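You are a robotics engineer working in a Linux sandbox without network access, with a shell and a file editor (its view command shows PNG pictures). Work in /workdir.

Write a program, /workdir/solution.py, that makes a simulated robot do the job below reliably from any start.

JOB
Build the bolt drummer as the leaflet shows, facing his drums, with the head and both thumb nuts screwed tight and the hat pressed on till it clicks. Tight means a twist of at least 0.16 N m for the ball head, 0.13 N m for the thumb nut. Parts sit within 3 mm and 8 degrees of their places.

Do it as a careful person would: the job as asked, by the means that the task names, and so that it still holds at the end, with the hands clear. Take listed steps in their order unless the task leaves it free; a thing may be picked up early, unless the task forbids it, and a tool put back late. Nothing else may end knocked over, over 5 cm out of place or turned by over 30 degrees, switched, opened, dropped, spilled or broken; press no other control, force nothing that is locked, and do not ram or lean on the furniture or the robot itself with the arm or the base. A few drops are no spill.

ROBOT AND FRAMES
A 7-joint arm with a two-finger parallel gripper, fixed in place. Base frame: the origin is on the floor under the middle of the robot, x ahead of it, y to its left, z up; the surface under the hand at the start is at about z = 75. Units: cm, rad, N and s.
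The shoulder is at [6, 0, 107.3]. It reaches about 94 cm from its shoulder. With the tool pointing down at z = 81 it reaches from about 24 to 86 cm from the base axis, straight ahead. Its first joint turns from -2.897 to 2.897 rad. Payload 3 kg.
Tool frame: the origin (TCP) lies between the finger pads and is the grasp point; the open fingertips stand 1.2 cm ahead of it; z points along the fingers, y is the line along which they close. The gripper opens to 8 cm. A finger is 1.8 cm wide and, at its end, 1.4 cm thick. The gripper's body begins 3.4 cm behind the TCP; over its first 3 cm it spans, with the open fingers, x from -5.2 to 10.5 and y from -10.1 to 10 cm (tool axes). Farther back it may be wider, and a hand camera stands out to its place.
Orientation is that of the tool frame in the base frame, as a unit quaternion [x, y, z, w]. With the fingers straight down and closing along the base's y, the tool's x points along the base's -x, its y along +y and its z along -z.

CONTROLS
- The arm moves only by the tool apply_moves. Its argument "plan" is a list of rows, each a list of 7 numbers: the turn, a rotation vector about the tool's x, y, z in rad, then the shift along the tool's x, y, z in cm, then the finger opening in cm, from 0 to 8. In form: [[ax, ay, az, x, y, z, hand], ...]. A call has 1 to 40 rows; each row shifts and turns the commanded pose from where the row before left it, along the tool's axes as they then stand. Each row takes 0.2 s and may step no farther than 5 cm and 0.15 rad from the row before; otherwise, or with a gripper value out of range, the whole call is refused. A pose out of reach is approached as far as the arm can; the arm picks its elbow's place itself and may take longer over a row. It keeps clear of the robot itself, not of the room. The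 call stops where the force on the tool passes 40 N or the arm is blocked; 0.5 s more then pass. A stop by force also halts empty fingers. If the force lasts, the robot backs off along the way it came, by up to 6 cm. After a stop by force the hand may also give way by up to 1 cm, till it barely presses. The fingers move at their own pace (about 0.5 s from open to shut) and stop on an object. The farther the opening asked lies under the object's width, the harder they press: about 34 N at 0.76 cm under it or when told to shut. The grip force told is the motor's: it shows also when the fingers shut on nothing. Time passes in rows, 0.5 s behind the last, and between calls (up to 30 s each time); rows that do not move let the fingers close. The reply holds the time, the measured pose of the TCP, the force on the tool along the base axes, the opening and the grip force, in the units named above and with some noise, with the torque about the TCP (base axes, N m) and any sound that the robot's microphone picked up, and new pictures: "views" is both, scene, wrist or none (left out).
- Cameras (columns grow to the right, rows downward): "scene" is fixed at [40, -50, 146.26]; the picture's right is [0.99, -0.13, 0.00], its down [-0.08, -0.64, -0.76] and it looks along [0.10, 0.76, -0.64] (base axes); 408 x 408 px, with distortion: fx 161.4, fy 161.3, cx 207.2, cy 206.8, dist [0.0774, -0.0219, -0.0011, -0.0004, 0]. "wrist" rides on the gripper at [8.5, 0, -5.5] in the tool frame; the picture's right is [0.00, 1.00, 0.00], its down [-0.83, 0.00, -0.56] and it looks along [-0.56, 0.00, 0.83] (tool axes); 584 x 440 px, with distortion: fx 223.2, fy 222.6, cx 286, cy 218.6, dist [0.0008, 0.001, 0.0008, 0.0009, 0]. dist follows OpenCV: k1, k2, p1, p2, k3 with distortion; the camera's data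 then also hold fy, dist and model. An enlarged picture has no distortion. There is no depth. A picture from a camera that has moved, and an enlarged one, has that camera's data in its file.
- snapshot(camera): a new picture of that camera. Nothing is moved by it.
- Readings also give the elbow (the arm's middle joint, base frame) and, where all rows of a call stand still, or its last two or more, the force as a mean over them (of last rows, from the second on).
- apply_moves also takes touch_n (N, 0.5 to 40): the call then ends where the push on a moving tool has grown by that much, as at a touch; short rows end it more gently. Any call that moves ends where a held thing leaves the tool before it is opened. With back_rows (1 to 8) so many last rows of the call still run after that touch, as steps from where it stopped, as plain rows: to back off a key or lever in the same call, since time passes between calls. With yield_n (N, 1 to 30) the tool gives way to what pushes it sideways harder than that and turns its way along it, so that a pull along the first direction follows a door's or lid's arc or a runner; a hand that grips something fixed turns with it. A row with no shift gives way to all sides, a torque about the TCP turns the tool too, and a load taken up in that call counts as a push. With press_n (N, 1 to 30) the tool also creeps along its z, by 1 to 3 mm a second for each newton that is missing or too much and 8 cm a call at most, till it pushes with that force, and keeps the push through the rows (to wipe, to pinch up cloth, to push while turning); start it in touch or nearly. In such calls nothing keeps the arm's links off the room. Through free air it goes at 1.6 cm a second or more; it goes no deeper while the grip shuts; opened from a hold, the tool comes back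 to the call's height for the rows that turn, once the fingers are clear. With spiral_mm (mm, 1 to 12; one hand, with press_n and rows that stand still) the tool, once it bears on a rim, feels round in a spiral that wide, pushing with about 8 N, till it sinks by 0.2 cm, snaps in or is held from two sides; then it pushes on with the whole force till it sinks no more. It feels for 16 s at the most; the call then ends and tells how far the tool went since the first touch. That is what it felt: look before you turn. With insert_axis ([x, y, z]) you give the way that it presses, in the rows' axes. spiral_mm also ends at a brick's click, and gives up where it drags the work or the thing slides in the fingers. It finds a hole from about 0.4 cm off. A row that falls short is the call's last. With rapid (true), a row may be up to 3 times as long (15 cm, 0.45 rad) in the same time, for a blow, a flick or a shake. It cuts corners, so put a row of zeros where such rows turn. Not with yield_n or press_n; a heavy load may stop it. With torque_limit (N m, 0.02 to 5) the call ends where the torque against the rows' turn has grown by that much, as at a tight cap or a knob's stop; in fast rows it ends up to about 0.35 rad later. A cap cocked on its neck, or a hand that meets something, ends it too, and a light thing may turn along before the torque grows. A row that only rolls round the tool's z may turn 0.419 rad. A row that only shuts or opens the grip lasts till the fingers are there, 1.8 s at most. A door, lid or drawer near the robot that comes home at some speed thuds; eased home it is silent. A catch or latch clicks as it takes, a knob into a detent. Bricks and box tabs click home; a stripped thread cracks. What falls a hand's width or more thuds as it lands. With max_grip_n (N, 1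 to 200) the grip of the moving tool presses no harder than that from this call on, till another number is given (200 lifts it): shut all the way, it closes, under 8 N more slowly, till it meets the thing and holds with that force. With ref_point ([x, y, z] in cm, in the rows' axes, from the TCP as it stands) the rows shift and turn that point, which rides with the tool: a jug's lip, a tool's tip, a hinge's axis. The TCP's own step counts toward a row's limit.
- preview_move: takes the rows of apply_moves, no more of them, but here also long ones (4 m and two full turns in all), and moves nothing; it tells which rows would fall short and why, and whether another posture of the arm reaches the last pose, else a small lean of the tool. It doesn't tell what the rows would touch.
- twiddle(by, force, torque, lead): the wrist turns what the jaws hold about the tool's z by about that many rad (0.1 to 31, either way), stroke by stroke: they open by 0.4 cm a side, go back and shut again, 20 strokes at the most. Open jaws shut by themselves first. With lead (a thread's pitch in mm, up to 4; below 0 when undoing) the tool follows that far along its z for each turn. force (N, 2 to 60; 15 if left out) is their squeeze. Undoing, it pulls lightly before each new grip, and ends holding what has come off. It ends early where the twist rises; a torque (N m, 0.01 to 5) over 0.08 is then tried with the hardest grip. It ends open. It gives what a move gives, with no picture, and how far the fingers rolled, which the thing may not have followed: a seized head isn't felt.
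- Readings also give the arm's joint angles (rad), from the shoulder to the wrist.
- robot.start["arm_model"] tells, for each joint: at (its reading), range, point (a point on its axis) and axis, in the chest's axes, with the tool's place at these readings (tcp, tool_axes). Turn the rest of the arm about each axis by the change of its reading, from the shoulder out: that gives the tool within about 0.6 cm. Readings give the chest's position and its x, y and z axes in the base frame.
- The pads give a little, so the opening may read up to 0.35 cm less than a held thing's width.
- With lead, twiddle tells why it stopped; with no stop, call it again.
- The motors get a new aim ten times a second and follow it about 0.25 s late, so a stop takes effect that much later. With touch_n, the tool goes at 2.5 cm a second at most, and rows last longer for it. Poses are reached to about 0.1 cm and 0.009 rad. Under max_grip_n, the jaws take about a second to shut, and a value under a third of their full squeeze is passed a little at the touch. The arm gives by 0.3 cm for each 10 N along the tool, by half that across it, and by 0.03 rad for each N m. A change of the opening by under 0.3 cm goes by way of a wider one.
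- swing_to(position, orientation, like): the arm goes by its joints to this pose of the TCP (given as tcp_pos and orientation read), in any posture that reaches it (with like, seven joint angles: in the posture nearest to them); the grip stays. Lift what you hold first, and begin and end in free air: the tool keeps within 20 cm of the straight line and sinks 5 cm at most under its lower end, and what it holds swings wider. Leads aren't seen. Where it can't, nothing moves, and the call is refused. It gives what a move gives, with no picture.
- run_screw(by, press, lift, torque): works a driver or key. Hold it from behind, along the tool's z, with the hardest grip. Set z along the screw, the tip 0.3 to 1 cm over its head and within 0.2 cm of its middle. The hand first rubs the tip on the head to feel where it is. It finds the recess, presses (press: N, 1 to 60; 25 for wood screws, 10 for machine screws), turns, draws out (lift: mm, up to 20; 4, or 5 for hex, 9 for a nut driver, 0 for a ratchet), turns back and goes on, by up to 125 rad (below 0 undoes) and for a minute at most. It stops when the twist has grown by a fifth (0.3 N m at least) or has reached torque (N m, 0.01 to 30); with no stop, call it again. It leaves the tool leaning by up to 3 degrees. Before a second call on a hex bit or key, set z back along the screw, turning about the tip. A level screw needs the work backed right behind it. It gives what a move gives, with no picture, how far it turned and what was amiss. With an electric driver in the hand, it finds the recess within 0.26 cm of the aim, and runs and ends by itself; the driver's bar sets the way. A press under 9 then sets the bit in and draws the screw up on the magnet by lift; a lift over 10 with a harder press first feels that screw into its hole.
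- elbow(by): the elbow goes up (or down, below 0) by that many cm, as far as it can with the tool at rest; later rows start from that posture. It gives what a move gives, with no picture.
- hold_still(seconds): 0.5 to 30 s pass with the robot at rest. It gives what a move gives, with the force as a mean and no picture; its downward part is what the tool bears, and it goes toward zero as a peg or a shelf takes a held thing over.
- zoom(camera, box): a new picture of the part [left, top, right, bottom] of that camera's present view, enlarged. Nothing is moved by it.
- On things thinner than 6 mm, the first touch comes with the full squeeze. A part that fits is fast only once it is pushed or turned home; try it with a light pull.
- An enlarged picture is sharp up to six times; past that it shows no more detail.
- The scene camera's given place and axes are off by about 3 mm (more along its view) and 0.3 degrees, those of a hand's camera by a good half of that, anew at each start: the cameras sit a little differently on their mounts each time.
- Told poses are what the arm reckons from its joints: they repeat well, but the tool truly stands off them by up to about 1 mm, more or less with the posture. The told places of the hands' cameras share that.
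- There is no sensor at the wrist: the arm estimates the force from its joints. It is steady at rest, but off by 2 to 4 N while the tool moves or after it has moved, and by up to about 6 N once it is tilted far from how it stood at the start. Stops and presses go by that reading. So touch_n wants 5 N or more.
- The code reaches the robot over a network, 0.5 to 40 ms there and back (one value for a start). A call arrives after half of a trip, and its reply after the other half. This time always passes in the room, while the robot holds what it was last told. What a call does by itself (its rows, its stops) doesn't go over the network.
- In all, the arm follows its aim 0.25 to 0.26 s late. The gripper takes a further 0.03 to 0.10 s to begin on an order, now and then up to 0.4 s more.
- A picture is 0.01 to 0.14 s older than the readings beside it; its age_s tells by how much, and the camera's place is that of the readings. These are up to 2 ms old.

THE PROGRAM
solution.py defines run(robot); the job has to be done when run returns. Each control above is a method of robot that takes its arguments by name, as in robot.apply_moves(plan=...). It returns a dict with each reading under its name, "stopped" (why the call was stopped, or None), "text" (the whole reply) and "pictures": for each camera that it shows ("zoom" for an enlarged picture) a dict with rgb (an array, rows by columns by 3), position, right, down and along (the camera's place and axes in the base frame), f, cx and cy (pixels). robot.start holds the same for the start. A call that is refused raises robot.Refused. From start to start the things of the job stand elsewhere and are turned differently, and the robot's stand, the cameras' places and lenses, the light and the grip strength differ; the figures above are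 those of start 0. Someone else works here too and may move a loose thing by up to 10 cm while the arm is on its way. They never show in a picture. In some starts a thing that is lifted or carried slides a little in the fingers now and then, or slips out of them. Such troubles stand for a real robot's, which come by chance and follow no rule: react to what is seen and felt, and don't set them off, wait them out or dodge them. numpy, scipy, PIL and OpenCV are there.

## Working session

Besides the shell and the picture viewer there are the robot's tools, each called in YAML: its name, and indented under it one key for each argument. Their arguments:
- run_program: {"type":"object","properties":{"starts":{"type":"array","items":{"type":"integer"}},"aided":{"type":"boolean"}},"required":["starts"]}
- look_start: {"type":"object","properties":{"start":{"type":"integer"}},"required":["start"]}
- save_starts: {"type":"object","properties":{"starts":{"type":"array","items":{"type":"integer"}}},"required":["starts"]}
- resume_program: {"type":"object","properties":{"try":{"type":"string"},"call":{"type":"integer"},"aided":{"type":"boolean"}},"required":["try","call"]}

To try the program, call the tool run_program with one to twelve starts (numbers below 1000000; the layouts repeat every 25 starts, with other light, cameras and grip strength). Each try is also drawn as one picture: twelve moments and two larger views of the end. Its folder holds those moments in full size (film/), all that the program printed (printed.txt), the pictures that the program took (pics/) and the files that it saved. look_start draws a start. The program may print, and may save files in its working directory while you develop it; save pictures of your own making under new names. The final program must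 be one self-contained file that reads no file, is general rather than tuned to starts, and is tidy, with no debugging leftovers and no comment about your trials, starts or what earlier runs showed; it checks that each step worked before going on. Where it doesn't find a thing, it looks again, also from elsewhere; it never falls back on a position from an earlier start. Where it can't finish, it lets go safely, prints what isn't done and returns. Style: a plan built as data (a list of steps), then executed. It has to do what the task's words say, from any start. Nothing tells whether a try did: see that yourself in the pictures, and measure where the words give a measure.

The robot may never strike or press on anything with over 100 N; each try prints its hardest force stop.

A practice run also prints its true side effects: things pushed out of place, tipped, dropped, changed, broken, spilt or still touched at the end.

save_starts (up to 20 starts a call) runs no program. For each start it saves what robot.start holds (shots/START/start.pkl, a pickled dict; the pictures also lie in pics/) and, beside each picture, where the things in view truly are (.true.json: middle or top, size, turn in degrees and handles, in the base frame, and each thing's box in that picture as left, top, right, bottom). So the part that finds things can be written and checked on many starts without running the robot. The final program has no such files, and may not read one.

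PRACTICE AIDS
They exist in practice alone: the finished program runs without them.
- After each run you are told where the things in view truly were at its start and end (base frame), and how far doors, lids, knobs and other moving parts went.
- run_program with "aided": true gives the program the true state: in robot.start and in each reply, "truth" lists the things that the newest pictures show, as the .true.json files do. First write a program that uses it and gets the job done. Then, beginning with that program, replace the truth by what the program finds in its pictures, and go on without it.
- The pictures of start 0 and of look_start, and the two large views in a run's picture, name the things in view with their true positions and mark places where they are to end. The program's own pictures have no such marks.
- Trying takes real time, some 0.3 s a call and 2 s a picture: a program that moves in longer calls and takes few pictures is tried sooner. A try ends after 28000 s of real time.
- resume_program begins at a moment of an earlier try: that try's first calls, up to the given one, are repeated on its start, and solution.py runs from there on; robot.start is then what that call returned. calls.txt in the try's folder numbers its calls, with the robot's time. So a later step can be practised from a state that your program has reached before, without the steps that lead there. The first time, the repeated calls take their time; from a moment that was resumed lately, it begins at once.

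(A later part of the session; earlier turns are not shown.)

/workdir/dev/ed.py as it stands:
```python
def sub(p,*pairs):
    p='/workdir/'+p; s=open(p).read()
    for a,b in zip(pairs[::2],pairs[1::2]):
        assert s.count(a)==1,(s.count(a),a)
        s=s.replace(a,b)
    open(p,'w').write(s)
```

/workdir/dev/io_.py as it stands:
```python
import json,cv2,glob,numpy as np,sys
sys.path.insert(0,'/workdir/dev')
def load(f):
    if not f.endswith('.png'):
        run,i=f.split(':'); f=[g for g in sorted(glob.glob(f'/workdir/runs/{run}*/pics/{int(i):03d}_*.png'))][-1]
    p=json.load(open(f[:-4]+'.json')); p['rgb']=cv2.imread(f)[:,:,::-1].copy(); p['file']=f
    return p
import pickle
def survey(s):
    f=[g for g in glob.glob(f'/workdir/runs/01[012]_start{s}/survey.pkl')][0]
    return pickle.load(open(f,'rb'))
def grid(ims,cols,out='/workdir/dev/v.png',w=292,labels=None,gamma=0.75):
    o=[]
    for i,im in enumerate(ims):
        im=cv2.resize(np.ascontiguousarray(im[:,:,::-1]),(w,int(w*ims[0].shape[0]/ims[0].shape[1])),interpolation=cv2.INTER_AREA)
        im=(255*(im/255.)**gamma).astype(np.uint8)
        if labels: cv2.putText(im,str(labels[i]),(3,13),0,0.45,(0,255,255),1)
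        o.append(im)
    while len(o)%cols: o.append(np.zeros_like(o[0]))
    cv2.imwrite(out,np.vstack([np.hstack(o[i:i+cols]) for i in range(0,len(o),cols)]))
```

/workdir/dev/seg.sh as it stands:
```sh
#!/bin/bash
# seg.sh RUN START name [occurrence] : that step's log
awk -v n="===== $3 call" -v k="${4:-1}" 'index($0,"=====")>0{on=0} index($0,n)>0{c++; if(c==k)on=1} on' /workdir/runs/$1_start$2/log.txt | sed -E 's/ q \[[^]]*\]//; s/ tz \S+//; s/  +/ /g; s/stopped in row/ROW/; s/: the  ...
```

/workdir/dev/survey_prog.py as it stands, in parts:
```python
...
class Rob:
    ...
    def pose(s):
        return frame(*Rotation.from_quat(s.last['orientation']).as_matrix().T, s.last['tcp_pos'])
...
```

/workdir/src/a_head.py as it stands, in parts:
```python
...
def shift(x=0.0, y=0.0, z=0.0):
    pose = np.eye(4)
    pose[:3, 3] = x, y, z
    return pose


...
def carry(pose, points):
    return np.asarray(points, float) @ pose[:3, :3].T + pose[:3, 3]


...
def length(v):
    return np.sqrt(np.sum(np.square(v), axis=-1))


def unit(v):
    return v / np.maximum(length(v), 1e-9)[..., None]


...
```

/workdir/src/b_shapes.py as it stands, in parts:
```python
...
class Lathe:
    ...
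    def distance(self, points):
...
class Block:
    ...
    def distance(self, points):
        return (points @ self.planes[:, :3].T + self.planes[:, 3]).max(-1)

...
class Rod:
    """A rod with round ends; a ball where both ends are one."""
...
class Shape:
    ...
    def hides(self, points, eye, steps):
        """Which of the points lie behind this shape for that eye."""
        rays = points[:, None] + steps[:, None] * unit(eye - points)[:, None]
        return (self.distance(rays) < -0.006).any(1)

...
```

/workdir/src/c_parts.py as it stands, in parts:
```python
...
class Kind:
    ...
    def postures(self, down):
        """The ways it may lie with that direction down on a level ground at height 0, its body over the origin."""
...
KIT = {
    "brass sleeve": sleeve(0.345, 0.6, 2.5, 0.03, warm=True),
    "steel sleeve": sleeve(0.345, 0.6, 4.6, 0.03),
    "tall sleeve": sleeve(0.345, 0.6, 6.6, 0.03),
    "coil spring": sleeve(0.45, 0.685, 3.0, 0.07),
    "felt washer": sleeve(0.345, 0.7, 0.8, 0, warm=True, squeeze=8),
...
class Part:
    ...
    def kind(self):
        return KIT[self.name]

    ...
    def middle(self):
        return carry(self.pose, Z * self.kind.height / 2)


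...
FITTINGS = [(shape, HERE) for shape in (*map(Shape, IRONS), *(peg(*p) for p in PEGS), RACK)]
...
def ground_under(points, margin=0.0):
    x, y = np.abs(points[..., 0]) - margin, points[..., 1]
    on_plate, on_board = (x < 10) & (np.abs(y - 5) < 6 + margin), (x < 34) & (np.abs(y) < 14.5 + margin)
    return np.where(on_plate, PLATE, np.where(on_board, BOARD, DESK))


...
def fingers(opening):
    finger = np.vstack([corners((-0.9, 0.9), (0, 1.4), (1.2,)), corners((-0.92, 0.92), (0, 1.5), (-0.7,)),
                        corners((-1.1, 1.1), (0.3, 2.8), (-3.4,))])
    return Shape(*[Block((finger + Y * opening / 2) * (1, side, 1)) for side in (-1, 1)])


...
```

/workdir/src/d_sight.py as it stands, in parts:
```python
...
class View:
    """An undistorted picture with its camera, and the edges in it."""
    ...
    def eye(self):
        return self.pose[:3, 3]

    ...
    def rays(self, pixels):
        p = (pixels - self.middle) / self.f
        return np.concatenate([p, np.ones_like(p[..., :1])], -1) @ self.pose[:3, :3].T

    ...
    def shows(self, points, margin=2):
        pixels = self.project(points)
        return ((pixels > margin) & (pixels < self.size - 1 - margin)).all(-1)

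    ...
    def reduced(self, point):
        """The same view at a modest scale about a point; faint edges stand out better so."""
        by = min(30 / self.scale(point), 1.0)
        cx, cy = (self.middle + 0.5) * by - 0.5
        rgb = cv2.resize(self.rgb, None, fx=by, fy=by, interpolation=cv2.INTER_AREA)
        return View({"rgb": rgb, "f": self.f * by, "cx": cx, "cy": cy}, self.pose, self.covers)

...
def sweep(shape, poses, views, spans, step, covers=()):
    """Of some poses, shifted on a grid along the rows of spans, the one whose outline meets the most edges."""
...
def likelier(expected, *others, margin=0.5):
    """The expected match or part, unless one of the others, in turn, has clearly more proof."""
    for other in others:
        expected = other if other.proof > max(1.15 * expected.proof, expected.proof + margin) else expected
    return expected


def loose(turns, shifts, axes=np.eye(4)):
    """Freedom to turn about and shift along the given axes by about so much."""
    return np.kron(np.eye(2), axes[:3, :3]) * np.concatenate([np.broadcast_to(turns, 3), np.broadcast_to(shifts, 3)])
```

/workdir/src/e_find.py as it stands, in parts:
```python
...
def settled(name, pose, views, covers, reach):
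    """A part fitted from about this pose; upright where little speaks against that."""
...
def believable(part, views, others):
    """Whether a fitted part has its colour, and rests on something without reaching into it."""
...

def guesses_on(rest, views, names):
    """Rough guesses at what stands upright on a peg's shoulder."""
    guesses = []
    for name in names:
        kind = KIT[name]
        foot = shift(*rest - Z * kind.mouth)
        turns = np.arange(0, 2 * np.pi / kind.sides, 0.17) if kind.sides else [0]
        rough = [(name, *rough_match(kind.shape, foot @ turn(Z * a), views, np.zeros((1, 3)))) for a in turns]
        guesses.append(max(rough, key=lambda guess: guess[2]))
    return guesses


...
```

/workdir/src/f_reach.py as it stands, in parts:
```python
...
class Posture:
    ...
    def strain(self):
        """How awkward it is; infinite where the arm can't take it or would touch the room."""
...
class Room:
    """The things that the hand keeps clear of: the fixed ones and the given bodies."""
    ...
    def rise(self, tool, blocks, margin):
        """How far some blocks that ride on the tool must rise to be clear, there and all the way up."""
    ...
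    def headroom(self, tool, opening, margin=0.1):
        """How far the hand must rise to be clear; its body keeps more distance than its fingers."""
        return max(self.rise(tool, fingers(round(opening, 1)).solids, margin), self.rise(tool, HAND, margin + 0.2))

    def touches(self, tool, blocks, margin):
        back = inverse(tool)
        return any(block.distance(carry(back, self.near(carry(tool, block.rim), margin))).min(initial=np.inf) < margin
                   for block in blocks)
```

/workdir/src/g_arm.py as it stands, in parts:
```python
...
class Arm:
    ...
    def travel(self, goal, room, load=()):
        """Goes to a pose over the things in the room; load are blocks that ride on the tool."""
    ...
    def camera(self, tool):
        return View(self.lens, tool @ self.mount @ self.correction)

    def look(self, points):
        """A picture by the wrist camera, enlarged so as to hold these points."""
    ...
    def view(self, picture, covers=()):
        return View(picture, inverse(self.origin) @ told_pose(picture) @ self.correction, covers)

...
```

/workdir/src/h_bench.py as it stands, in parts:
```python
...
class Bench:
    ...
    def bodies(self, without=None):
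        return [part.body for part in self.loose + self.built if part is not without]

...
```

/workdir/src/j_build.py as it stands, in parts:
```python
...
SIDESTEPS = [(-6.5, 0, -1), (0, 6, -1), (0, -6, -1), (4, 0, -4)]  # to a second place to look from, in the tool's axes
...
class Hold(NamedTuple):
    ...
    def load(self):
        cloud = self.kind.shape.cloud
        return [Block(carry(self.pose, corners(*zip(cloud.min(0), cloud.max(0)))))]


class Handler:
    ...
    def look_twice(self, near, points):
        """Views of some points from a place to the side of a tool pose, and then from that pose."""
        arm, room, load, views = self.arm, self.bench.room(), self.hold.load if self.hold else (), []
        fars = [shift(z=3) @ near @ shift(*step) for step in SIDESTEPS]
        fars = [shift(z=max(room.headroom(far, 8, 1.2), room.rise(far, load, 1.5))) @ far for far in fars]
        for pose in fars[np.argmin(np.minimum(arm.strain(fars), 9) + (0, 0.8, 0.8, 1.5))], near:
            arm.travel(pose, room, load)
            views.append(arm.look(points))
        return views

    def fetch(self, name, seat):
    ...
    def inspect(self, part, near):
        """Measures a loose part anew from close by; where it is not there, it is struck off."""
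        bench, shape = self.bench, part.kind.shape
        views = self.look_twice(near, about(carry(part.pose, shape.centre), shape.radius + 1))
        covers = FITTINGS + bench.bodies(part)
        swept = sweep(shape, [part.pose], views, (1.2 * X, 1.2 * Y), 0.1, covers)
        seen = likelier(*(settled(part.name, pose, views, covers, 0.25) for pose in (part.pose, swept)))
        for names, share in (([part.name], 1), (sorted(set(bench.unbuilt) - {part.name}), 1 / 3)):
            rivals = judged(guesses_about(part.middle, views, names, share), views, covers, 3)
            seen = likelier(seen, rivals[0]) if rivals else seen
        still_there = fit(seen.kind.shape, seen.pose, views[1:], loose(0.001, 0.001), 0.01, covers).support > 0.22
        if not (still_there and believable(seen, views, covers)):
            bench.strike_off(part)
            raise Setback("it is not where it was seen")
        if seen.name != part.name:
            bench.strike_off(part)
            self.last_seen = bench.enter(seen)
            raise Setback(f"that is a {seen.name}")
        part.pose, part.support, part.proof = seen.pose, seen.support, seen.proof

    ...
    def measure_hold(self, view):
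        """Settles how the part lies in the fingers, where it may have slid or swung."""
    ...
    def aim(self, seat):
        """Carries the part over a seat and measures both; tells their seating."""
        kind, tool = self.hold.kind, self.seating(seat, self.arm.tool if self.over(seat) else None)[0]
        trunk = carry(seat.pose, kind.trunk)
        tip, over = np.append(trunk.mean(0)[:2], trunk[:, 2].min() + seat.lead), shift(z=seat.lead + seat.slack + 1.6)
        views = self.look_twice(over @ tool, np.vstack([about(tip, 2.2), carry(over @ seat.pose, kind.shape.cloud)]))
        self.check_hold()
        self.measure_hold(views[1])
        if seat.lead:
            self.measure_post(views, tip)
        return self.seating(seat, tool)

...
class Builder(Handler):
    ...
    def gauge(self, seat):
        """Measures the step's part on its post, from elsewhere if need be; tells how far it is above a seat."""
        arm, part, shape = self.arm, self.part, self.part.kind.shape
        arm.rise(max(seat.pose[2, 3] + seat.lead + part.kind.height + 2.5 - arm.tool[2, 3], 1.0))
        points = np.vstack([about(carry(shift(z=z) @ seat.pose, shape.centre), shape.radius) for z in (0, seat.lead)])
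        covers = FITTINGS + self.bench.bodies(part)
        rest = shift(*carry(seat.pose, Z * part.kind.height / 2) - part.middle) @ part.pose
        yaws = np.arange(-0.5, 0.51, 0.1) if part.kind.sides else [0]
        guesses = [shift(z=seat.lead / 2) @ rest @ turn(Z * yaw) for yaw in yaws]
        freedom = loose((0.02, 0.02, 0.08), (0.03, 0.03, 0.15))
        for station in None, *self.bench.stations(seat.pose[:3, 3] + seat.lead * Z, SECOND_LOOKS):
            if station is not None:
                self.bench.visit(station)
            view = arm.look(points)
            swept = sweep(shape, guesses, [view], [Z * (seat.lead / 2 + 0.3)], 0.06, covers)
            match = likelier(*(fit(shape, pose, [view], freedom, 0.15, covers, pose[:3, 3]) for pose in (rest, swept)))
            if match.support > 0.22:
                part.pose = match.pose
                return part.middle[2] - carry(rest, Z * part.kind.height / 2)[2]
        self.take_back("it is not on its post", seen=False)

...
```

View /workdir/dev/v.png

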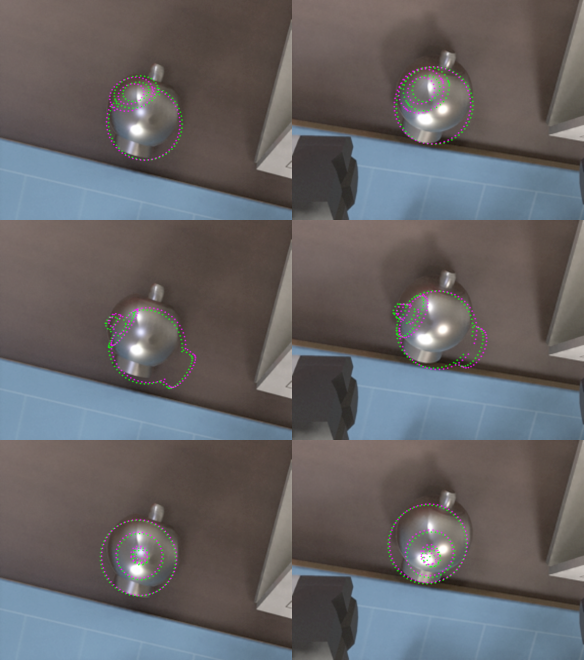

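```bash
cd /workdir; export OMP_NUM_THREADS=1 OPENBLAS_NUM_THREADS=1; cat > /tmp/w5.py <<'E'
exec(open('/workdir/dev/lib.py').read())
import time
for run,n,name in (('031_start2',486,'ball head'),('031_start2',506,'ball head'),('031_start14',470,'ball head'),('031_start9',476,'arm nut')):
    d=pickle.load(open(f'/workdir/runs/{run}/look{n:04d}.pkl','rb'))
    vs=[View(p,pose,[(fingers(round(d['width'],1)),t)]) for p,pose,t in d['views']]
    P=[Part(a,b) for a,b in d['loose']+d['built']]; part=[p for p in P if p.name==name][0]; cov=FITTINGS+[p.body for p in P if p is not part]
    vs=[v.reduced(part.middle) for v in vs]; kind=part.kind
    foot=shift(*part.middle[:2],ground_under(part.middle))
    for step in (0.1,0.06):
      t=time.time()
      for rest in kind.rests:
        q=settled(name,sweep(kind.shape,[foot@p for p in kind.postures(rest)],vs,(0.8*X,0.8*Y),step,cov),vs,cov,.25)
        print(name,step,rest,round(q.support,2),round(q.proof,1),q.middle,q.pose[:3,2],round(time.time()-t,1))
E
python3 /tmp/w5.py
```

```text
ball head 0.1 (0, 0, -1) 0.26 2.2 [-9.8   16.683 76.261] [0.043 0.007 0.999] 0.1
ball head 0.1 (1, 0, -0.2) 0.38 6.1 [-9.798 16.55  76.273] [0.066 0.977 0.202] 0.3
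ball head 0.1 (1, 0, 1.1) 0.19 -0.3 [-9.569 16.156 76.383] [ 0.428 -0.578 -0.695] 0.6
ball head 0.06 (0, 0, -1) 0.26 2.1 [-9.8   16.682 76.262] [0.044 0.007 0.999] 0.1
ball head 0.06 (1, 0, -0.2) 0.38 6.1 [-9.798 16.55  76.275] [0.066 0.977 0.203] 0.3
ball head 0.06 (1, 0, 1.1) 0.19 -0.3 [-9.537 16.153 76.373] [ 0.441 -0.578 -0.687] 0.6
ball head 0.1 (0, 0, -1) 0.22 1.0 [-14.864 -11.271  77.098] [0.01  0.024 1.   ] 0.1
ball head 0.1 (1, 0, -0.2) 0.47 8.3 [-15.095 -10.828  76.684] [-0.979 -0.156  0.134] 0.3
ball head 0.1 (1, 0, 1.1) 0.2 0.1 [-14.865 -10.97   76.944] [ 0.273  0.616 -0.739] 0.5
ball head 0.06 (0, 0, -1) 0.21 0.7 [-14.841 -11.125  77.016] [ 0.014 -0.044  0.999] 0.1
ball head 0.06 (1, 0, -0.2) 0.46 8.2 [-15.095 -10.828  76.684] [-0.978 -0.159  0.133] 0.3
ball head 0.06 (1, 0, 1.1) 0.21 0.2 [-14.86  -10.98   76.936] [ 0.271  0.609 -0.746] 0.6
ball head 0.1 (0, 0, -1) 0.39 7.4 [-9.214 17.23  76.316] [-0.  0.  1.] 0.1
ball head 0.1 (1, 0, -0.2) 0.14 -1.4 [-9.265 17.887 76.014] [-0.062 -0.965  0.255] 0.3
ball head 0.1 (1, 0, 1.1) 0.29 2.7 [-9.235 17.157 76.515] [ 0.175  0.643 -0.746] 0.5
ball head 0.06 (0, 0, -1) 0.39 7.4 [-9.215 17.23  76.316] [-0.  0.  1.] 0.1
ball head 0.06 (1, 0, -0.2) 0.17 -0.3 [-9.19  17.671 76.07 ] [-0.089 -0.925  0.37 ] 0.3
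ball head 0.06 (1, 0, 1.1) 0.29 2.5 [-9.236 17.156 76.518] [ 0.185  0.631 -0.753] 0.6
arm nut 0.1 (0, 1.05, -1) 0.13 -7.9 [17.137  1.682 76.638] [ 0.318 -0.642  0.698] 1.1
arm nut 0.1 (0, 0.11, -1) 0.12 -4.8 [17.289  1.583 77.279] [ 0.031 -0.064  0.997] 2.2
arm nut 0.1 (0, 0.5, -1) 0.13 -5.5 [17.269  1.582 76.88 ] [ 0.32  -0.331  0.888] 3.1
arm nut 0.1 (0, -0.5, 1) 0.12 -9.2 [17.291  2.191 76.406] [ 0.275 -0.324 -0.905] 4.1
arm nut 0.06 (0, 1.05, -1) 0.13 -6.7 [17.152  1.652 76.638] [ 0.33  -0.629  0.704] 1.1
arm nut 0.06 (0, 0.11, -1) 0.12 -4.8 [17.289  1.583 77.279] [ 0.031 -0.064  0.997] 2.3
arm nut 0.06 (0, 0.5, -1) 0.13 -6.1 [17.238  1.617 76.94 ] [ 0.339 -0.338  0.878] 3.5
arm nut 0.06 (0, -0.5, 1) 0.12 -8.7 [17.298  2.195 76.413] [ 0.274 -0.31  -0.911] 4.6
```

```bash
cd /workdir; export OMP_NUM_THREADS=1 OPENBLAS_NUM_THREADS=1; python3 - <<'E'
import sys; sys.path.insert(0,'dev')
from ed import sub
sub('src/e_find.py','''def guesses_on(rest, views, names):''','''def searched_about(spot, views, name, others):
    """The fits that hold up of a part in each of its ways to rest, after a fine search of the ground about a spot."""
    kind, foot = KIT[name], shift(*spot[:2], ground_under(spot))
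    poses = [sweep(kind.shape, [foot @ posture for posture in kind.postures(rest)], views, (1.5 * X, 1.5 * Y), 0.1, others)
             for rest in (*kind.rests, *kind.falls)]
    return [part for part in (settled(name, pose, views, others, 0.25) for pose in poses) if believable(part, views, others)]


def guesses_on(rest, views, names):''')
sub('src/j_build.py','''        """Views of some points from a place to the side of a tool pose, and then from that pose."""
        arm, room, load, views = self.arm, self.bench.room(), self.hold.load if self.hold else (), []
        fars = [shift(z=3) @ near @ shift(*step) for step in SIDESTEPS]
        fars = [shift(z=max(room.headroom(far, 8, 1.2), room.rise(far, load, 1.5))) @ far for far in fars]
        for pose in fars[np.argmin(np.minimum(arm.strain(fars), 9) + (0, 0.8, 0.8, 1.5))], near:
            arm.travel(pose, room, load)
            views.append(arm.look(points))
        return views
''','''        """Views of some points from beside a tool pose (from two sides, if that pose hides them), then from the pose."""
        arm, room, load, views = self.arm, self.bench.room(), self.hold.load if self.hold else (), []
        fars = [shift(z=3) @ near @ shift(*step) for step in SIDESTEPS]
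        fars = [shift(z=max(room.headroom(far, 8, 1.2), room.rise(far, load, 1.5))) @ far for far in fars]
        *hidden, blind = [room.hides(points.mean(0), arm.camera(tool)) for tool in (*fars, near)]
        order = np.argsort(np.minimum(arm.strain(fars), 9) + (0, 0.8, 0.8, 1.5) + 3 * np.array(hidden))
        for pose in *(fars[i] for i in order[:1 + blind]), near:
            arm.travel(pose, room, load)
            views.append(arm.look(points))
        return views
''',
'''        covers = FITTINGS + bench.bodies(part)
        swept = sweep(shape, [part.pose], views, (1.2 * X, 1.2 * Y), 0.1, covers)
        seen = likelier(*(settled(part.name, pose, views, covers, 0.25) for pose in (part.pose, swept)))
''','''        views, covers = [view.reduced(part.middle) for view in views], FITTINGS + bench.bodies(part)
        swept = sweep(shape, [part.pose], views, (1.2 * X, 1.2 * Y), 0.1, covers)
        seen = likelier(*(settled(part.name, pose, views, covers, 0.25) for pose in (part.pose, swept)))
        if seen.support < 0.4:
            seen = likelier(seen, *searched_about(part.middle, views, part.name, covers))
''',
'''views[1:], loose(0.001, 0.001), 0.01, covers).support > 0.22''','''views[1:], loose(0.001, 0.05), 0.1, covers).support > 0.2''',
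'''        self.measure_hold(views[1])''','''        self.measure_hold(views[-1])''',
'''            view = arm.look(points)
            swept''','''            view = arm.look(points).reduced(seat.pose[:3, 3])
            swept''')
sub('src/f_reach.py','''    def touches(self, tool, blocks, margin):''','''    def hides(self, point, camera):
        """Whether a camera misses a point, or sees it behind something that stands apart from it."""
        sight = Rod(point + 3 * unit(camera.eye - point), camera.eye, 0.4)
        return bool(not camera.shows(point, 20) or sight.distance(self.points).min() < 0)

    def touches(self, tool, blocks, margin):''')
E
grep -n "class Rod" -A22 src/b_shapes.py | head -40; cat > /tmp/w8.py <<'E'
exec(open('/workdir/dev/lib.py').read())
import re
tot=0
for s in sys.argv[1:]:
    run='031_start'+s
    for f in sorted(glob.glob(f'/workdir/runs/{run}/look*.pkl')):
        d=pickle.load(open(f,'rb')); P=[Part(a,b) for a,b in d['loose']+d['built']]; room=Room([p.body for p in P])
        vs=[View(p,pose) for p,pose,t in d['views']]
        # point looked at: nearest point of the two central rays
        A=np.zeros((3,3)); b=np.zeros(3)
        for v in vs:
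            r=unit(v.rays(v.size/2.)); M=np.eye(3)-np.outer(r,r); A+=M; b+=M@v.eye
        pt=np.linalg.solve(A,b); tot+=1
        if not d['hold']:
            part=min(P,key=lambda p:length(carry(p.pose,p.kind.shape.centre)-pt)); pt=carry(part.pose,part.kind.shape.centre)
        h=[room.hides(pt,v) for v in vs]
        if any(h): print(s,f[-8:-4],d['hold'][0]+' held' if d['hold'] else part.name,h)
print(tot)
E
python3 /tmp/w8.py 2 6 7 8 9 10 11 12
```

```text
89:class Rod:
90-    """A rod with round ends; a ball where both ends are one."""
91-
92-    def __init__(self, a, b, radius):
93-        self.a, self.b, self.radius = np.array(a, float), np.array(b, float), radius
94-
95-    def distance(self, points):
96-        d, p = self.b - self.a, points - self.a
97-        t = np.clip(p @ d / max(d @ d, 1e-9), 0, 1)
98-        return length(p - t[..., None] * d) - self.radius
99-
100-    def outline(self, eye, step):
101-        curves, ball = [], length(self.b - self.a) < 1e-6
102-        for end in (self.a,) if ball else (self.a, self.b):
103-            sine = self.radius / length(eye - end)
104-            sight = unit(eye - end)
105-            curves.append(ring(end + sight * self.radius * sine, sight, self.radius * np.sqrt(1 - sine ** 2), step))
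106-        for side in () if ball else (-1, 1):
107-            out = side * self.radius * unit(np.cross(self.b - self.a, eye - self.a))
108-            curves.append(stroke(self.a + out, self.b + out, step))
109-        return joined(curves)
110-
111-    def skin(self, step):
2 0069 brass sleeve [False, True]
2 0079 brass sleeve [False, True]
2 0091 brass sleeve [False, True]
6 0292 tall sleeve [True, False]
7 0282 tall sleeve [True, False]
8 0120 long nut [False, True]
8 0343 tall sleeve [True, False]
8 0611 thumb nut [True, False]
8 0625 thumb nut [True, False]
9 0297 felt washer [False, True]
9 0354 tall sleeve [True, False]
10 0274 tall sleeve [True, False]
11 0295 tall sleeve [True, False]
12 0308 tall sleeve [True, False]
371
```

```bash
cd /workdir; sed -i 's/sight = Rod(point + 3 \* unit/sight = Rod(point + 4 * unit/' src/f_reach.py; W=150 bash dev/seg.sh 031 2 "thumb nut" 1 | grep -v "zoom" | sed -n '1,200p' | grep -n "seating\|TOUCH\|measure\|RECOVER\|picked" | head -50; echo; W=170 bash dev/seg.sh 031 6 "felt washer" | grep "seating\|TOUCH\|measure\|RECOVER\|picked\|felt washer \[" | head -50
```

```text
8: # RECOVER Setback('it is not where it was seen')
32: # picked w 1.7 force 16.7
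33: # seating lean 0 h 0.0 [-8.22 6.57 84.45]
37: # measure_hold sup 0.48 proof 4.0 d [ 0.12 -0.02 0.02] rot [ 0.6 0.1 -0. ] at [-8.11 6.62 85.01] z[0. 0.01 1. ] yaw 164.7
38: # measure_hold sup 0.17 proof -0.1 d [ 0.09 -0.05 -0.04] rot [ 1.2 -0.2 -0. ] at [-8.26 6.17 85.11] z[0.16 0.59 0.79] yaw 164.6
39: # measure_hold sup 0.48 proof 3.9 d [0.13 0.01 0. ] rot [0.8 0.1 0.1] at [-8.13 6.59 84.99] z[0. 0.02 1. ] yaw 164.8
40: # measure_post sup 0.69 proof 10.9 d [-0.02 0.01 -0.01] rot [ 0. -0.1 -0. ] at [ 0.11 0.07 -0.01] z[-0. -0. 1.] yaw -0.0
41: # measure_post sup 0.69 proof 10.9 d [-0.02 0.01 -0.01] rot [ 0. -0.1 -0. ] at [ 0.11 0.07 -0.01] z[-0. -0. 1.] yaw -0.0
42: # seating lean 1 h 0.0 [-8.34 6.59 84.43]
44:639 apply 8 touch_n=7 t 1133.5 [-8.37 6.6 84.5 ] w 1.7 f [ 1. -0. 0.] ROW 8 TOUCH

 # inspect felt washer [-7.51 -7.02 76.37] z[0. 0. 1.] yaw -0.0
437 zoom [felt washer [-7.46 -7.11 76.64] tilt 0 turn 0]
440 zoom [felt washer [-7.46 -7.11 76.64] tilt 0 turn 0]
 # picked w 1.3 force 9.5
 # seating lean 7 h 0.28 [-8.3 6.65 82.46]
446 zoom [felt washer [-13.76 9.79 88.54] tilt 13 turn 36]
449 zoom [felt washer [-8.03 6.47 85.34] tilt 13 turn 36]
 # measure_hold sup 0.30 proof 0.2 d [-0.08 0.03 0.06] rot [ 1. 0. -0.] at [-8.24 6.67 85.07] z[ 0.02 -0.01 1. ] yaw 44.8
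 # measure_hold sup 0.26 proof 0.4 d [-0.06 0.02 -0.04] rot [-1.7 -0.4 -0. ] at [-8.28 6.69 85.06] z[ 0.1 -0.06 0.99] yaw 44.9
 # measure_hold sup 0.30 proof 0.3 d [ 0. -0. 0.] rot [ 1.4 0.3 -0. ] at [-8.3 6.71 85. ] z[ 0.02 -0.02 1. ] yaw 44.8
 # measure_post sup 0.61 proof 30.7 d [ 0.01 -0.01 0.04] rot [ 0. -0. 0.] at [0.04 0.05 0.04] z[-0. -0. 1.] yaw 0.0
 # measure_post sup 0.61 proof 30.7 d [ 0.01 -0.01 0.04] rot [ 0. -0. 0.] at [0.04 0.05 0.04] z[-0. -0. 1.] yaw 0.0
 # seating lean 8 h 0.37 [-8.23 6.63 82.39]
455 apply 9 touch_n=7 t 736.5 [-8.19 6.65 84.24] w 1.22 f [-0. -0. -1.] ROW 9 TOUCH
456 apply 4 touch_n=7 t 738.0 [-8.23 6.62 84.23] w 1.22 f [-1. -1. -1.] ROW 4 TOUCH
 # seating lean 8 h 0.37 [-8.23 6.63 82.39]
459 zoom [felt washer [-13.63 9.66 88.44] tilt 2 turn 42]
462 zoom [felt washer [-7.97 6.41 85.54] tilt 2 turn 42]
 # measure_hold sup 0.51 proof 1.1 d [-0.03 0.09 0.03] rot [ 0.7 0.4 -0. ] at [-8.25 6.69 85.12] z[ 0.01 -0. 1. ] yaw 44.9
 # measure_hold sup 0.49 proof 0.8 d [-0. 0.07 -0.06] rot [-3.1 -0.5 -0. ] at [-8.24 6.68 85.14] z[ 0.02 -0. 1. ] yaw 44.9
 # measure_hold sup 0.52 proof 1.2 d [0.02 0.06 0. ] rot [ 0.8 0.5 -0.1] at [-8.28 6.7 85.1 ] z[ 0.02 -0. 1. ] yaw 44.8
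 # measure_post sup 0.61 proof 31.1 d [-0. -0.02 0.07] rot [ 0. -0. 0.] at [0.01 0.05 0.06] z[-0. -0. 1.] yaw 0.0
 # measure_post sup 0.61 proof 31.1 d [ 0.06 -0.02 0.07] rot [ 0. -0. 0.] at [0.01 0.05 0.06] z[-0. -0. 1.] yaw 0.0
 # seating lean 9 h 0.41 [-8.21 6.54 82.37]
468 apply 9 touch_n=7 t 752.9 [-8.14 6.45 84.22] w 1.22 f [-0. -0. -1.] ROW 9 TOUCH
469 apply 4 touch_n=7 t 754.4 [-8.16 6.48 84.22] w 1.22 f [-0. 1. -1.] ROW 4 TOUCH
 # seating lean 9 h 0.41 [-8.21 6.54 82.37]
472 zoom [felt washer [-13.62 9.53 88.44] tilt 2 turn 42]
475 zoom [felt washer [-7.89 6.35 85.44] tilt 2 turn 42]
 # measure_hold sup 0.52 proof 1.5 d [-0. 0.02 0. ] rot [ 0.6 0.2 -0. ] at [-8.22 6.63 85.04] z[0.01 0. 1. ] yaw 44.8
 # measure_hold sup 0.52 proof 1.5 d [ 0.01 0.02 -0.03] rot [-3. -0.8 -0. ] at [-8.22 6.63 85.05] z[ 0.01 -0. 1. ] yaw 44.8
 # measure_hold sup 0.52 proof 1.5 d [-0. 0.02 0. ] rot [ 0.6 0.2 -0. ] at [-8.22 6.63 85.04] z[0.01 0. 1. ] yaw 44.8
 # measure_post sup 0.61 proof 30.5 d [ 0.01 -0.01 0.09] rot [ 0.1 -0. 0. ] at [0.07 0.08 0.09] z[-0. -0. 1.] yaw 0.0
 # measure_post sup 0.61 proof 30.5 d [ 0.01 -0.07 0.09] rot [ 0.1 -0. 0. ] at [0.07 0.08 0.09] z[-0. -0. 1.] yaw 0.0
 # seating lean 10 h 0.43 [-8.21 6.53 82.37]
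 # seating lean 10 h 0.43 [-8.21 6.53 82.37]
484 zoom [felt washer [-13.64 9.54 88.34] tilt 1 turn 42]
487 zoom [felt washer [-7.98 6.43 85.54] tilt 1 turn 42]
 # measure_hold sup 0.52 proof 1.4 d [-0. -0.01 -0.01] rot [0.1 0.1 0. ] at [-8.26 6.64 85.1 ] z[-0. -0. 1.] yaw 45.0
 # measure_hold sup 0.52 proof 1.4 d [ 0.01 -0.01 -0.04] rot [-3.5 -0.9 -0. ] at [-8.26 6.64 85.1 ] z[ 0. -0. 1.] yaw 45.0
 # measure_hold sup 0.52 proof 1.4 d [-0. -0.01 -0.01] rot [0.1 0.1 0. ] at [-8.26 6.64 85.1 ] z[-0. -0. 1.] yaw 45.0
 # measure_post sup 0.61 proof 31.6 d [-0. 0.02 0.08] rot [ 0.1 -0. 0. ] at [0.04 0.1 0.08] z[-0. -0. 1.] yaw 0.0
 # measure_post sup 0.61 proof 31.9 d [ 0.05 -0.04 0.08] rot [ 0.1 -0. 0. ] at [0.05 0.1 0.08] z[-0. -0. 1.] yaw 0.0
 # seating lean 10 h 0.42 [-8.21 6.53 82.37]
491 apply 10 touch_n=7 t 783.1 [-8.18 6.72 84.2 ] w 1.22 f [ 2. -1. -0.] ROW 10 TOUCH
 # seating lean 10 h 0.42 [-8.21 6.53 82.37]
495 zoom [felt washer [-13.56 9.59 88.34] tilt 1 turn 42]
498 zoom [felt washer [-7.97 6.41 85.44] tilt 1 turn 42]
 # measure_hold sup 0.52 proof 1.5 d [-0.02 -0. 0. ] rot [-0.1 -0. 0. ] at [-8.25 6.6 85. ] z[-0.01 0. 1. ] yaw 44.9
 # measure_hold sup 0.43 proof 1.3 d [-0.02 0.01 -0.05] rot [-1.7 -0.5 0. ] at [-8.27 6.62 84.98] z[ 0.03 -0.02 1. ] yaw 44.9
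```

```bash
cd /workdir; W=150 bash dev/seg.sh 031 6 "felt washer" | sed -n '22,200p' | grep -v "measure_\|zoom" | cut -c1-120 | head -70; echo; W=150 bash dev/seg.sh 031 2 "thumb nut" 1 | sed -n '42,62p'; echo;  W=150 bash dev/seg.sh 031 2 "thumb nut" 2 | grep -v "zoom" | grep  "seating\|touch\|measure\|RECOVER\|picked" | head -50
```

```text
 # seating lean 8 h 0.37 [-8.23 6.63 82.39]
450 apply 5 t 730.4 [-8.33 6.65 84.97] w 1.3 f [ 1. 1. -0.] 
451 apply 2 t 731.4 [-8.19 6.66 84.85] w 1.3 f [ 1. -0. -1.] 
452 apply 2 t 732.3 [-8.19 6.66 85. ] w 1.3 f [ 1. -0. -1.] 
453 apply 2 t 733.2 [-8.25 6.59 84.88] w 1.3 f [ 1. -0. -1.] 
454 apply 2 t 734.1 [-8.2 6.67 84.87] w 1.3 f [ 0. 0. -0.] 
455 apply 9 touch_n=7 t 736.5 [-8.19 6.65 84.24] w 1.22 f [-0. -0. -1.] ROW 9 TOUCH
456 apply 4 touch_n=7 t 738.0 [-8.23 6.62 84.23] w 1.22 f [-1. -1. -1.] ROW 4 TOUCH
457 apply 3 t 739.1 [-8.25 6.65 86.12] w 1.22 f [ 1. -1. 0.] 
 # seating lean 8 h 0.37 [-8.23 6.63 82.39]
458 apply 7 t 741.0 [-13.92 9.83 89.03] w 1.22 f [-1. -0. -0.] 
460 apply 5 t 742.6 [-8.24 6.63 86.91] w 1.22 f [ 0. 0. -1.] 
461 apply 2 t 743.5 [-8.24 6.63 86.14] w 1.22 f [-0. -0. -1.] 
 # seating lean 9 h 0.41 [-8.21 6.54 82.37]
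463 apply 5 t 746.7 [-8.13 6.54 84.85] w 1.22 f [-0. 0. -1.] 
464 apply 2 t 747.6 [-8.05 6.48 84.87] w 1.22 f [-0. -0. -1.] 
465 apply 2 t 748.5 [-8.21 6.47 84.83] w 1.22 f [ 0. -0. -1.] 
466 apply 2 t 749.4 [-8.04 6.46 84.96] w 1.22 f [-0. -0. -1.] 
467 apply 2 t 750.4 [-8.14 6.56 84.85] w 1.22 f [-1. -0. -1.] 
468 apply 9 touch_n=7 t 752.9 [-8.14 6.45 84.22] w 1.22 f [-0. -0. -1.] ROW 9 TOUCH
469 apply 4 touch_n=7 t 754.4 [-8.16 6.48 84.22] w 1.22 f [-0. 1. -1.] ROW 4 TOUCH
470 apply 3 t 755.5 [-8.07 6.49 86.04] w 1.22 f [-1. 0. -2.] 
 # seating lean 9 h 0.41 [-8.21 6.54 82.37]
471 apply 7 t 757.5 [-13.91 9.75 89.01] w 1.22 f [-0. -0. -2.] 
473 apply 6 t 759.2 [-8.16 6.59 86.57] w 1.22 f [-0. 1. -1.] 
474 apply 2 t 760.1 [-8.21 6.56 86.06] w 1.22 f [-0. 0. -1.] 
 # seating lean 10 h 0.43 [-8.21 6.53 82.37]
476 apply 5 t 763.4 [-8.3 6.55 84.83] w 1.22 f [ 0. -0. -0.] 
477 apply 2 t 764.3 [-8.3 6.52 84.98] w 1.22 f [ 0. -0. -1.] 
478 apply 2 t 765.3 [-8.29 6.71 84.85] w 1.22 f [ 0. -0. -1.] 
479 apply 2 t 766.2 [-8.27 6.52 84.85] w 1.22 f [-0. -1. -1.] 
480 apply 2 t 767.1 [-8.35 6.55 84.85] w 1.22 f [ 0. -0. -1.] 
481 apply 9 touch_n=7 t 769.4 [-8.37 6.69 84.11] w 1.22 f [-1. 0. 6.] 
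482 apply 3 t 770.5 [-8.17 6.55 85.78] w 1.22 f [ 1. -0. -1.] 
 # seating lean 10 h 0.43 [-8.21 6.53 82.37]
483 apply 7 t 772.5 [-13.93 9.77 88.89] w 1.22 f [ 1. -0. -0.] 
485 apply 6 t 774.2 [-8.16 6.61 86.42] w 1.22 f [ 0. -1. -0.] 
486 apply 2 t 775.1 [-8.26 6.57 86.12] w 1.22 f [ 1. -0. 0.] 
 # seating lean 10 h 0.42 [-8.21 6.53 82.37]
488 apply 5 t 778.4 [-8.07 6.56 84.85] w 1.22 f [ 1. 1. -0.] 
489 apply 2 t 779.3 [-8.21 6.6 84.91] w 1.22 f [ 1. 0. -0.] 
490 apply 2 t 780.3 [-8.16 6.63 84.89] w 1.22 f [ 1. -0. -1.] 
491 apply 10 touch_n=7 t 783.1 [-8.18 6.72 84.2 ] w 1.22 f [ 2. -1. -0.] ROW 10 TOUCH
492 apply 4 touch_n=7 t 784.4 [-8.15 6.62 84.24] w 1.22 f [3. 0. 6.] 
493 apply 3 t 785.6 [-8.19 6.54 85.59] w 1.22 f [ 1. -0. -1.] 
 # seating lean 10 h 0.42 [-8.21 6.53 82.37]
494 apply 7 t 787.5 [-13.82 9.74 88.97] w 1.22 f [ 1. -0. 0.] 
496 apply 6 t 789.2 [-8.21 6.61 86.56] w 1.22 f [ 1. -0. -0.] 
497 apply 2 t 790.2 [-8.24 6.53 86.02] w 1.22 f [ 0. -0. -2.] 
 # seating lean 10 h 0.41 [-8.19 6.53 82.37]
499 apply 5 t 793.3 [-8.26 6.43 84.93] w 1.22 f [ 2. 1. -0.] 
500 apply 2 t 794.2 [-8.31 6.43 84.89] w 1.22 f [1. 0. 0.] 
501 apply 2 t 795.1 [-8.17 6.45 84.88] w 1.22 f [ 1. -1. 0.] 
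502 apply 2 t 796.1 [-8.25 6.48 84.82] w 1.22 f [ 1. -0. 0.] 
503 apply 2 t 797.0 [-8.24 6.44 84.93] w 1.22 f [ 1. -0. 0.] 
504 apply 10 touch_n=7 t 799.5 [-8.31 6.49 84.21] w 1.22 f [-1. -1. 6.] 
505 apply 3 t 800.6 [-8.23 6.43 85.63] w 1.22 f [ 1. -1. -1.] 
 # RECOVER Setback('it does not go onto its post')
506 apply 25 t 806.2 [-18.04 -5.05 78.97] w 1.22 f [ 2. -0. -1.] 
507 apply 10 touch_n=7 t 808.7 [-18.03 -4.9 77.07] w 1.22 f [-0. 1. -0.] 
508 apply 2 t 809.9 [-18.03 -4.9 77.07] w 2.12 f [-0. 1. -0.] 
509 apply 4 t 811.2 [-18.03 -4.94 78.53] w 2.12 f [ 0. 1. -2.] 
510 apply 3 t 812.3 [-18.08 -4.88 81.54] w 2.12 f [-0. 0. -2.] 
 # survey [-31.03 -5.03] [-17.9 8.1] ['felt washer']
511 apply 13 t 815.5 [-17.48 -20.4 97.99] w 7.96 f [ 0. 1. -1.] 
513 apply 7 t 817.4 [-31.65 -8.55 97.91] w 7.96 f [-0. -0. -1.] 
 # hat [20.79 5.62 75.53] z[ 0. -0. 1.] yaw -0.0 0.67 28.6
 # small cymbal [-29.09 0.89 76.71] z[0. 0. 1.] yaw 0.0 0.63 21.1
 # thumb nut [ 5.06 -3.62 75.58] z[-0. 0. 1.] yaw 0.0 0.55 13.9
 # thumb nut [-37.68 -4.57 75.06] z[-0. -0. 1.] yaw 0.1 0.54 14.0

635 apply 6 t 1126.7 [-8.23 6.5 89.01] w 1.7 f [-0. 0. 0.] 
636 apply 2 t 1127.6 [-8.24 6.63 86.51] w 1.7 f [0. 1. 0.] 
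637 zoom
 # measure_hold sup 0.48 proof 4.0 d [ 0.12 -0.02 0.02] rot [ 0.6 0.1 -0. ] at [-8.11 6.62 85.01] z[0. 0.01 1. ] yaw 164.7
 # measure_hold sup 0.17 proof -0.1 d [ 0.09 -0.05 -0.04] rot [ 1.2 -0.2 -0. ] at [-8.26 6.17 85.11] z[0.16 0.59 0.79] yaw 164.6
 # measure_hold sup 0.48 proof 3.9 d [0.13 0.01 0. ] rot [0.8 0.1 0.1] at [-8.13 6.59 84.99] z[0. 0.02 1. ] yaw 164.8
 # measure_post sup 0.69 proof 10.9 d [-0.02 0.01 -0.01] rot [ 0. -0.1 -0. ] at [ 0.11 0.07 -0.01] z[-0. -0. 1.] yaw -0.0
 # measure_post sup 0.69 proof 10.9 d [-0.02 0.01 -0.01] rot [ 0. -0.1 -0. ] at [ 0.11 0.07 -0.01] z[-0. -0. 1.] yaw -0.0
 # seating lean 1 h 0.0 [-8.34 6.59 84.43]
638 apply 5 t 1131.1 [-8.36 6.59 85.38] w 1.7 f [0. 0. 0.] 
639 apply 8 touch_n=7 t 1133.5 [-8.37 6.6 84.5 ] w 1.7 f [ 1. -0. 0.] ROW 8 TOUCH
640 apply 1 touch_n=7 t 1134.2 [-8.37 6.59 84.5 ] w 1.7 f [ 1. -1. 0.] 
641 apply 1 touch_n=7 t 1134.9 [-8.37 6.6 84.5 ] w 1.7 f [ 0. -0. 3.] 
642 apply 2 t 1136.0 [-8.33 6.57 84.39] w 2.62 f [ 0. -1. -1.] 
643 apply 4 t 1137.3 [-8.34 6.56 85.88] w 2.62 f [ 1. 0. -0.] 
644 apply 2 t 1138.2 [-8.33 6.55 87.08] w 2.62 f [ 2. 0. -0.] 
645 zoom
 # gauge sup 0.14 proof -0.7 d [-0.01 0. 0. ] rot [-0.2 0.3 0. ] at [-8.22 6.6 82.27] z[-0.01 -0. 1. ] yaw 165.0
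 # gauge sup 0.45 proof 5.1 d [-0.01 0. -0.01] rot [-0.4 -0.1 0. ] at [-8.22 6.61 82.97] z[-0. -0.01 1. ] yaw 165.0
 # GAUGE thumb nut 0.7 [ 0.1 -0.6 165. ]
 # sector 1.2

737 apply 9 touch_n=7 t 1345.2 [ 12.68 -17.51 76.34] w 3.19 f [ 1. -0. 2.] 
 # picked w 1.7 force 16.5
 # seating lean 7 h 0.0 [ 8.09 6.6 85.43]
 # measure_hold sup 0.35 proof 2.1 d [-0.16 -0.14 -0.02] rot [ 3.1 0. -0. ] at [ 7.95 6.43 86.06] z[ 0.06 -0. 1. ] yaw 90.3
 # measure_hold sup 0.13 proof -0.9 d [ 0. -0.08 -0.05] rot [-0.1 -0.2 0. ] at [ 7.74 6.49 86.26] z[ 0.65 -0. 0.76] yaw 90.2
 # measure_hold sup 0.35 proof 2.1 d [-0.04 -0.14 -0.05] rot [3.1 0. 0.2] at [ 7.91 6.43 86.03] z[ 0.06 -0. 1. ] yaw 90.5
 # measure_post sup 0.39 proof 4.9 d [ 0.02 -0.14 0.06] rot [ 0. 0. -0.] at [ 0.02 -0.09 0.06] z[ 0. -0. 1.] yaw -0.0
 # measure_post sup 0.35 proof 2.4 d [ 0.01 -0.07 0.12] rot [-0. -0. 0.] at [ 0.06 -0.22 0.12] z[-0. 0. 1.] yaw 0.0
 # seating lean 11 h 0.0 [ 8.2 6.74 85.45]
750 apply 8 touch_n=7 t 1365.0 [ 8.06 6.74 85.72] w 1.7 f [0. 2. 3.] ROW 8 TOUCH
751 apply 3 touch_n=7 t 1366.2 [ 8.07 6.74 85.73] w 1.7 f [-2. 2. 7.] 
 # seating lean 11 h 0.0 [ 8.2 6.74 85.45]
 # measure_hold sup 0.36 proof 2.3 d [-0.08 -0. -0.09] rot [-0.3 0. -0. ] at [ 8.17 6.56 86.07] z[-0.01 0. 1. ] yaw 89.8
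 # measure_hold sup 0.36 proof 2.3 d [-0.07 -0. -0.11] rot [-0.3 0. -0. ] at [ 8.17 6.56 86.07] z[-0.01 0. 1. ] yaw 89.8
 # measure_hold sup 0.36 proof 2.3 d [-0.08 -0. -0.09] rot [-0.3 0. -0. ] at [ 8.17 6.56 86.07] z[-0.01 0. 1. ] yaw 89.8
 # measure_post sup 0.51 proof 6.3 d [ 0.01 -0.05 0.14] rot [ 0. -0. -0.] at [ 0.04 -0. 0.13] z[-0. -0. 1.] yaw -0.0
 # measure_post sup 0.51 proof 6.3 d [ 0.01 -0.05 0.14] rot [ 0. -0. -0.] at [ 0.04 -0. 0.13] z[-0. -0. 1.] yaw -0.0
 # seating lean 10 h 0.0 [ 8.28 6.74 85.55]
763 apply 8 touch_n=7 t 1380.9 [ 8.38 6.83 85.84] w 1.7 f [1. 1. 2.] ROW 8 TOUCH
764 apply 3 touch_n=7 t 1382.0 [ 8.36 6.75 85.86] w 1.7 f [2. 1. 6.] 
 # seating lean 10 h 0.0 [ 8.28 6.74 85.55]
 # measure_hold sup 0.38 proof 2.4 d [-0.02 -0.01 -0.01] rot [-0.1 -0.5 0. ] at [ 8.17 6.54 86.04] z[-0. -0.02 1. ] yaw 89.8
 # measure_hold sup 0.38 proof 2.5 d [-0.01 -0.01 -0.03] rot [-0.1 -0.5 0. ] at [ 8.17 6.54 86.05] z[-0. -0.02 1. ] yaw 89.8
 # measure_hold sup 0.38 proof 2.4 d [-0.02 -0.01 -0.01] rot [-0.1 -0.5 0. ] at [ 8.17 6.54 86.04] z[-0. -0.02 1. ] yaw 89.8
 # measure_post sup 0.47 proof 4.3 d [ 0. -0.02 0.13] rot [ 0. 0. -0.] at [-0. 0.05 0.12] z[ 0. -0. 1.] yaw -0.0
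 # measure_post sup 0.47 proof 4.3 d [ 0.06 -0.02 0.13] rot [ 0. -0. -0.] at [-0. 0.05 0.12] z[-0. -0. 1.] yaw -0.0
 # seating lean 10 h 0.0 [ 8.3 6.76 85.56]
776 apply 8 touch_n=7 t 1396.9 [ 8.25 6.76 85.84] w 1.7 f [-0. -0. 3.] ROW 8 TOUCH
777 apply 3 touch_n=7 t 1398.0 [ 8.22 6.81 85.82] w 1.7 f [ 0. -2. 8.] 
 # seating lean 10 h 0.0 [ 8.3 6.76 85.56]
 # measure_hold sup 0.39 proof 2.5 d [-0.02 -0.01 0. ] rot [-0. -0.1 0. ] at [ 8.17 6.56 86.09] z[0. 0.01 1. ] yaw 90.1
 # measure_hold sup 0.39 proof 2.5 d [-0.01 -0.01 -0.02] rot [-0. -0.1 0. ] at [ 8.17 6.56 86.09] z[-0. 0.01 1. ] yaw 90.1
 # measure_hold sup 0.39 proof 2.5 d [-0.02 -0.01 0. ] rot [-0. -0.1 0. ] at [ 8.17 6.56 86.09] z[0. 0.01 1. ] yaw 90.1
 # measure_post sup 0.44 proof 1.7 d [-0.01 0. 0.12] rot [ 0.1 0. -0. ] at [-0.03 0.09 0.11] z[ 0. -0. 1.] yaw -0.0
 # measure_post sup 0.44 proof 1.8 d [ 0.04 -0.06 0.12] rot [ 0.1 0. -0. ] at [-0.02 0.09 0.12] z[ 0. -0. 1.] yaw -0.0
 # seating lean 10 h 0.0 [ 8.32 6.76 85.55]
785 apply 8 touch_n=7 t 1409.4 [ 8.32 6.92 85.85] w 1.7 f [ 1. -0. 3.] ROW 8 TOUCH
786 apply 3 touch_n=7 t 1410.5 [ 8.32 6.91 85.85] w 1.7 f [2. 0. 7.] 
 # seating lean 10 h 0.0 [ 8.32 6.76 85.55]
 # measure_hold sup 0.39 proof 2.5 d [ 0.02 -0. -0.04] rot [ 0.2 -0. 0. ] at [ 8.25 6.56 86.12] z[-0. 0. 1.] yaw 89.9
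 # measure_hold sup 0.39 proof 2.5 d [ 0.01 0. -0. ] rot [ 0.2 -0.1 0. ] at [ 8.24 6.56 86.11] z[-0. 0. 1.] yaw 89.9
 # measure_hold sup 0.39 proof 2.6 d [-0.05 -0. -0.03] rot [ 0.1 0. -0. ] at [ 8.26 6.56 86.13] z[-0. 0. 1.] yaw 89.8
 # measure_post sup 0.45 proof 2.8 d [ 0.02 -0.01 0.12] rot [ 0. 0. -0.] at [0.01 0.06 0.11] z[ 0. -0. 1.] yaw -0.0
 # measure_post sup 0.45 proof 2.8 d [ 0.08 -0.01 0.12] rot [ 0. -0. -0.] at [0.01 0.06 0.11] z[-0. -0. 1.] yaw -0.0
 # seating lean 10 h 0.0 [ 8.3 6.76 85.6 ]
798 apply 7 touch_n=7 t 1425.0 [ 8.26 6.68 85.84] w 1.7 f [-0. 0. 4.] 
 # RECOVER Setback('it does not go onto its post')
801 apply 10 touch_n=7 t 1435.3 [-18.02 -11.16 77.07] w 1.7 f [1. 1. 1.] 
816 apply 9 touch_n=7 t 1454.7 [-18.37 -11.24 77.09] w 3.41 f [1. 1. 0.] 
 # picked w 1.7 force 17.1
```

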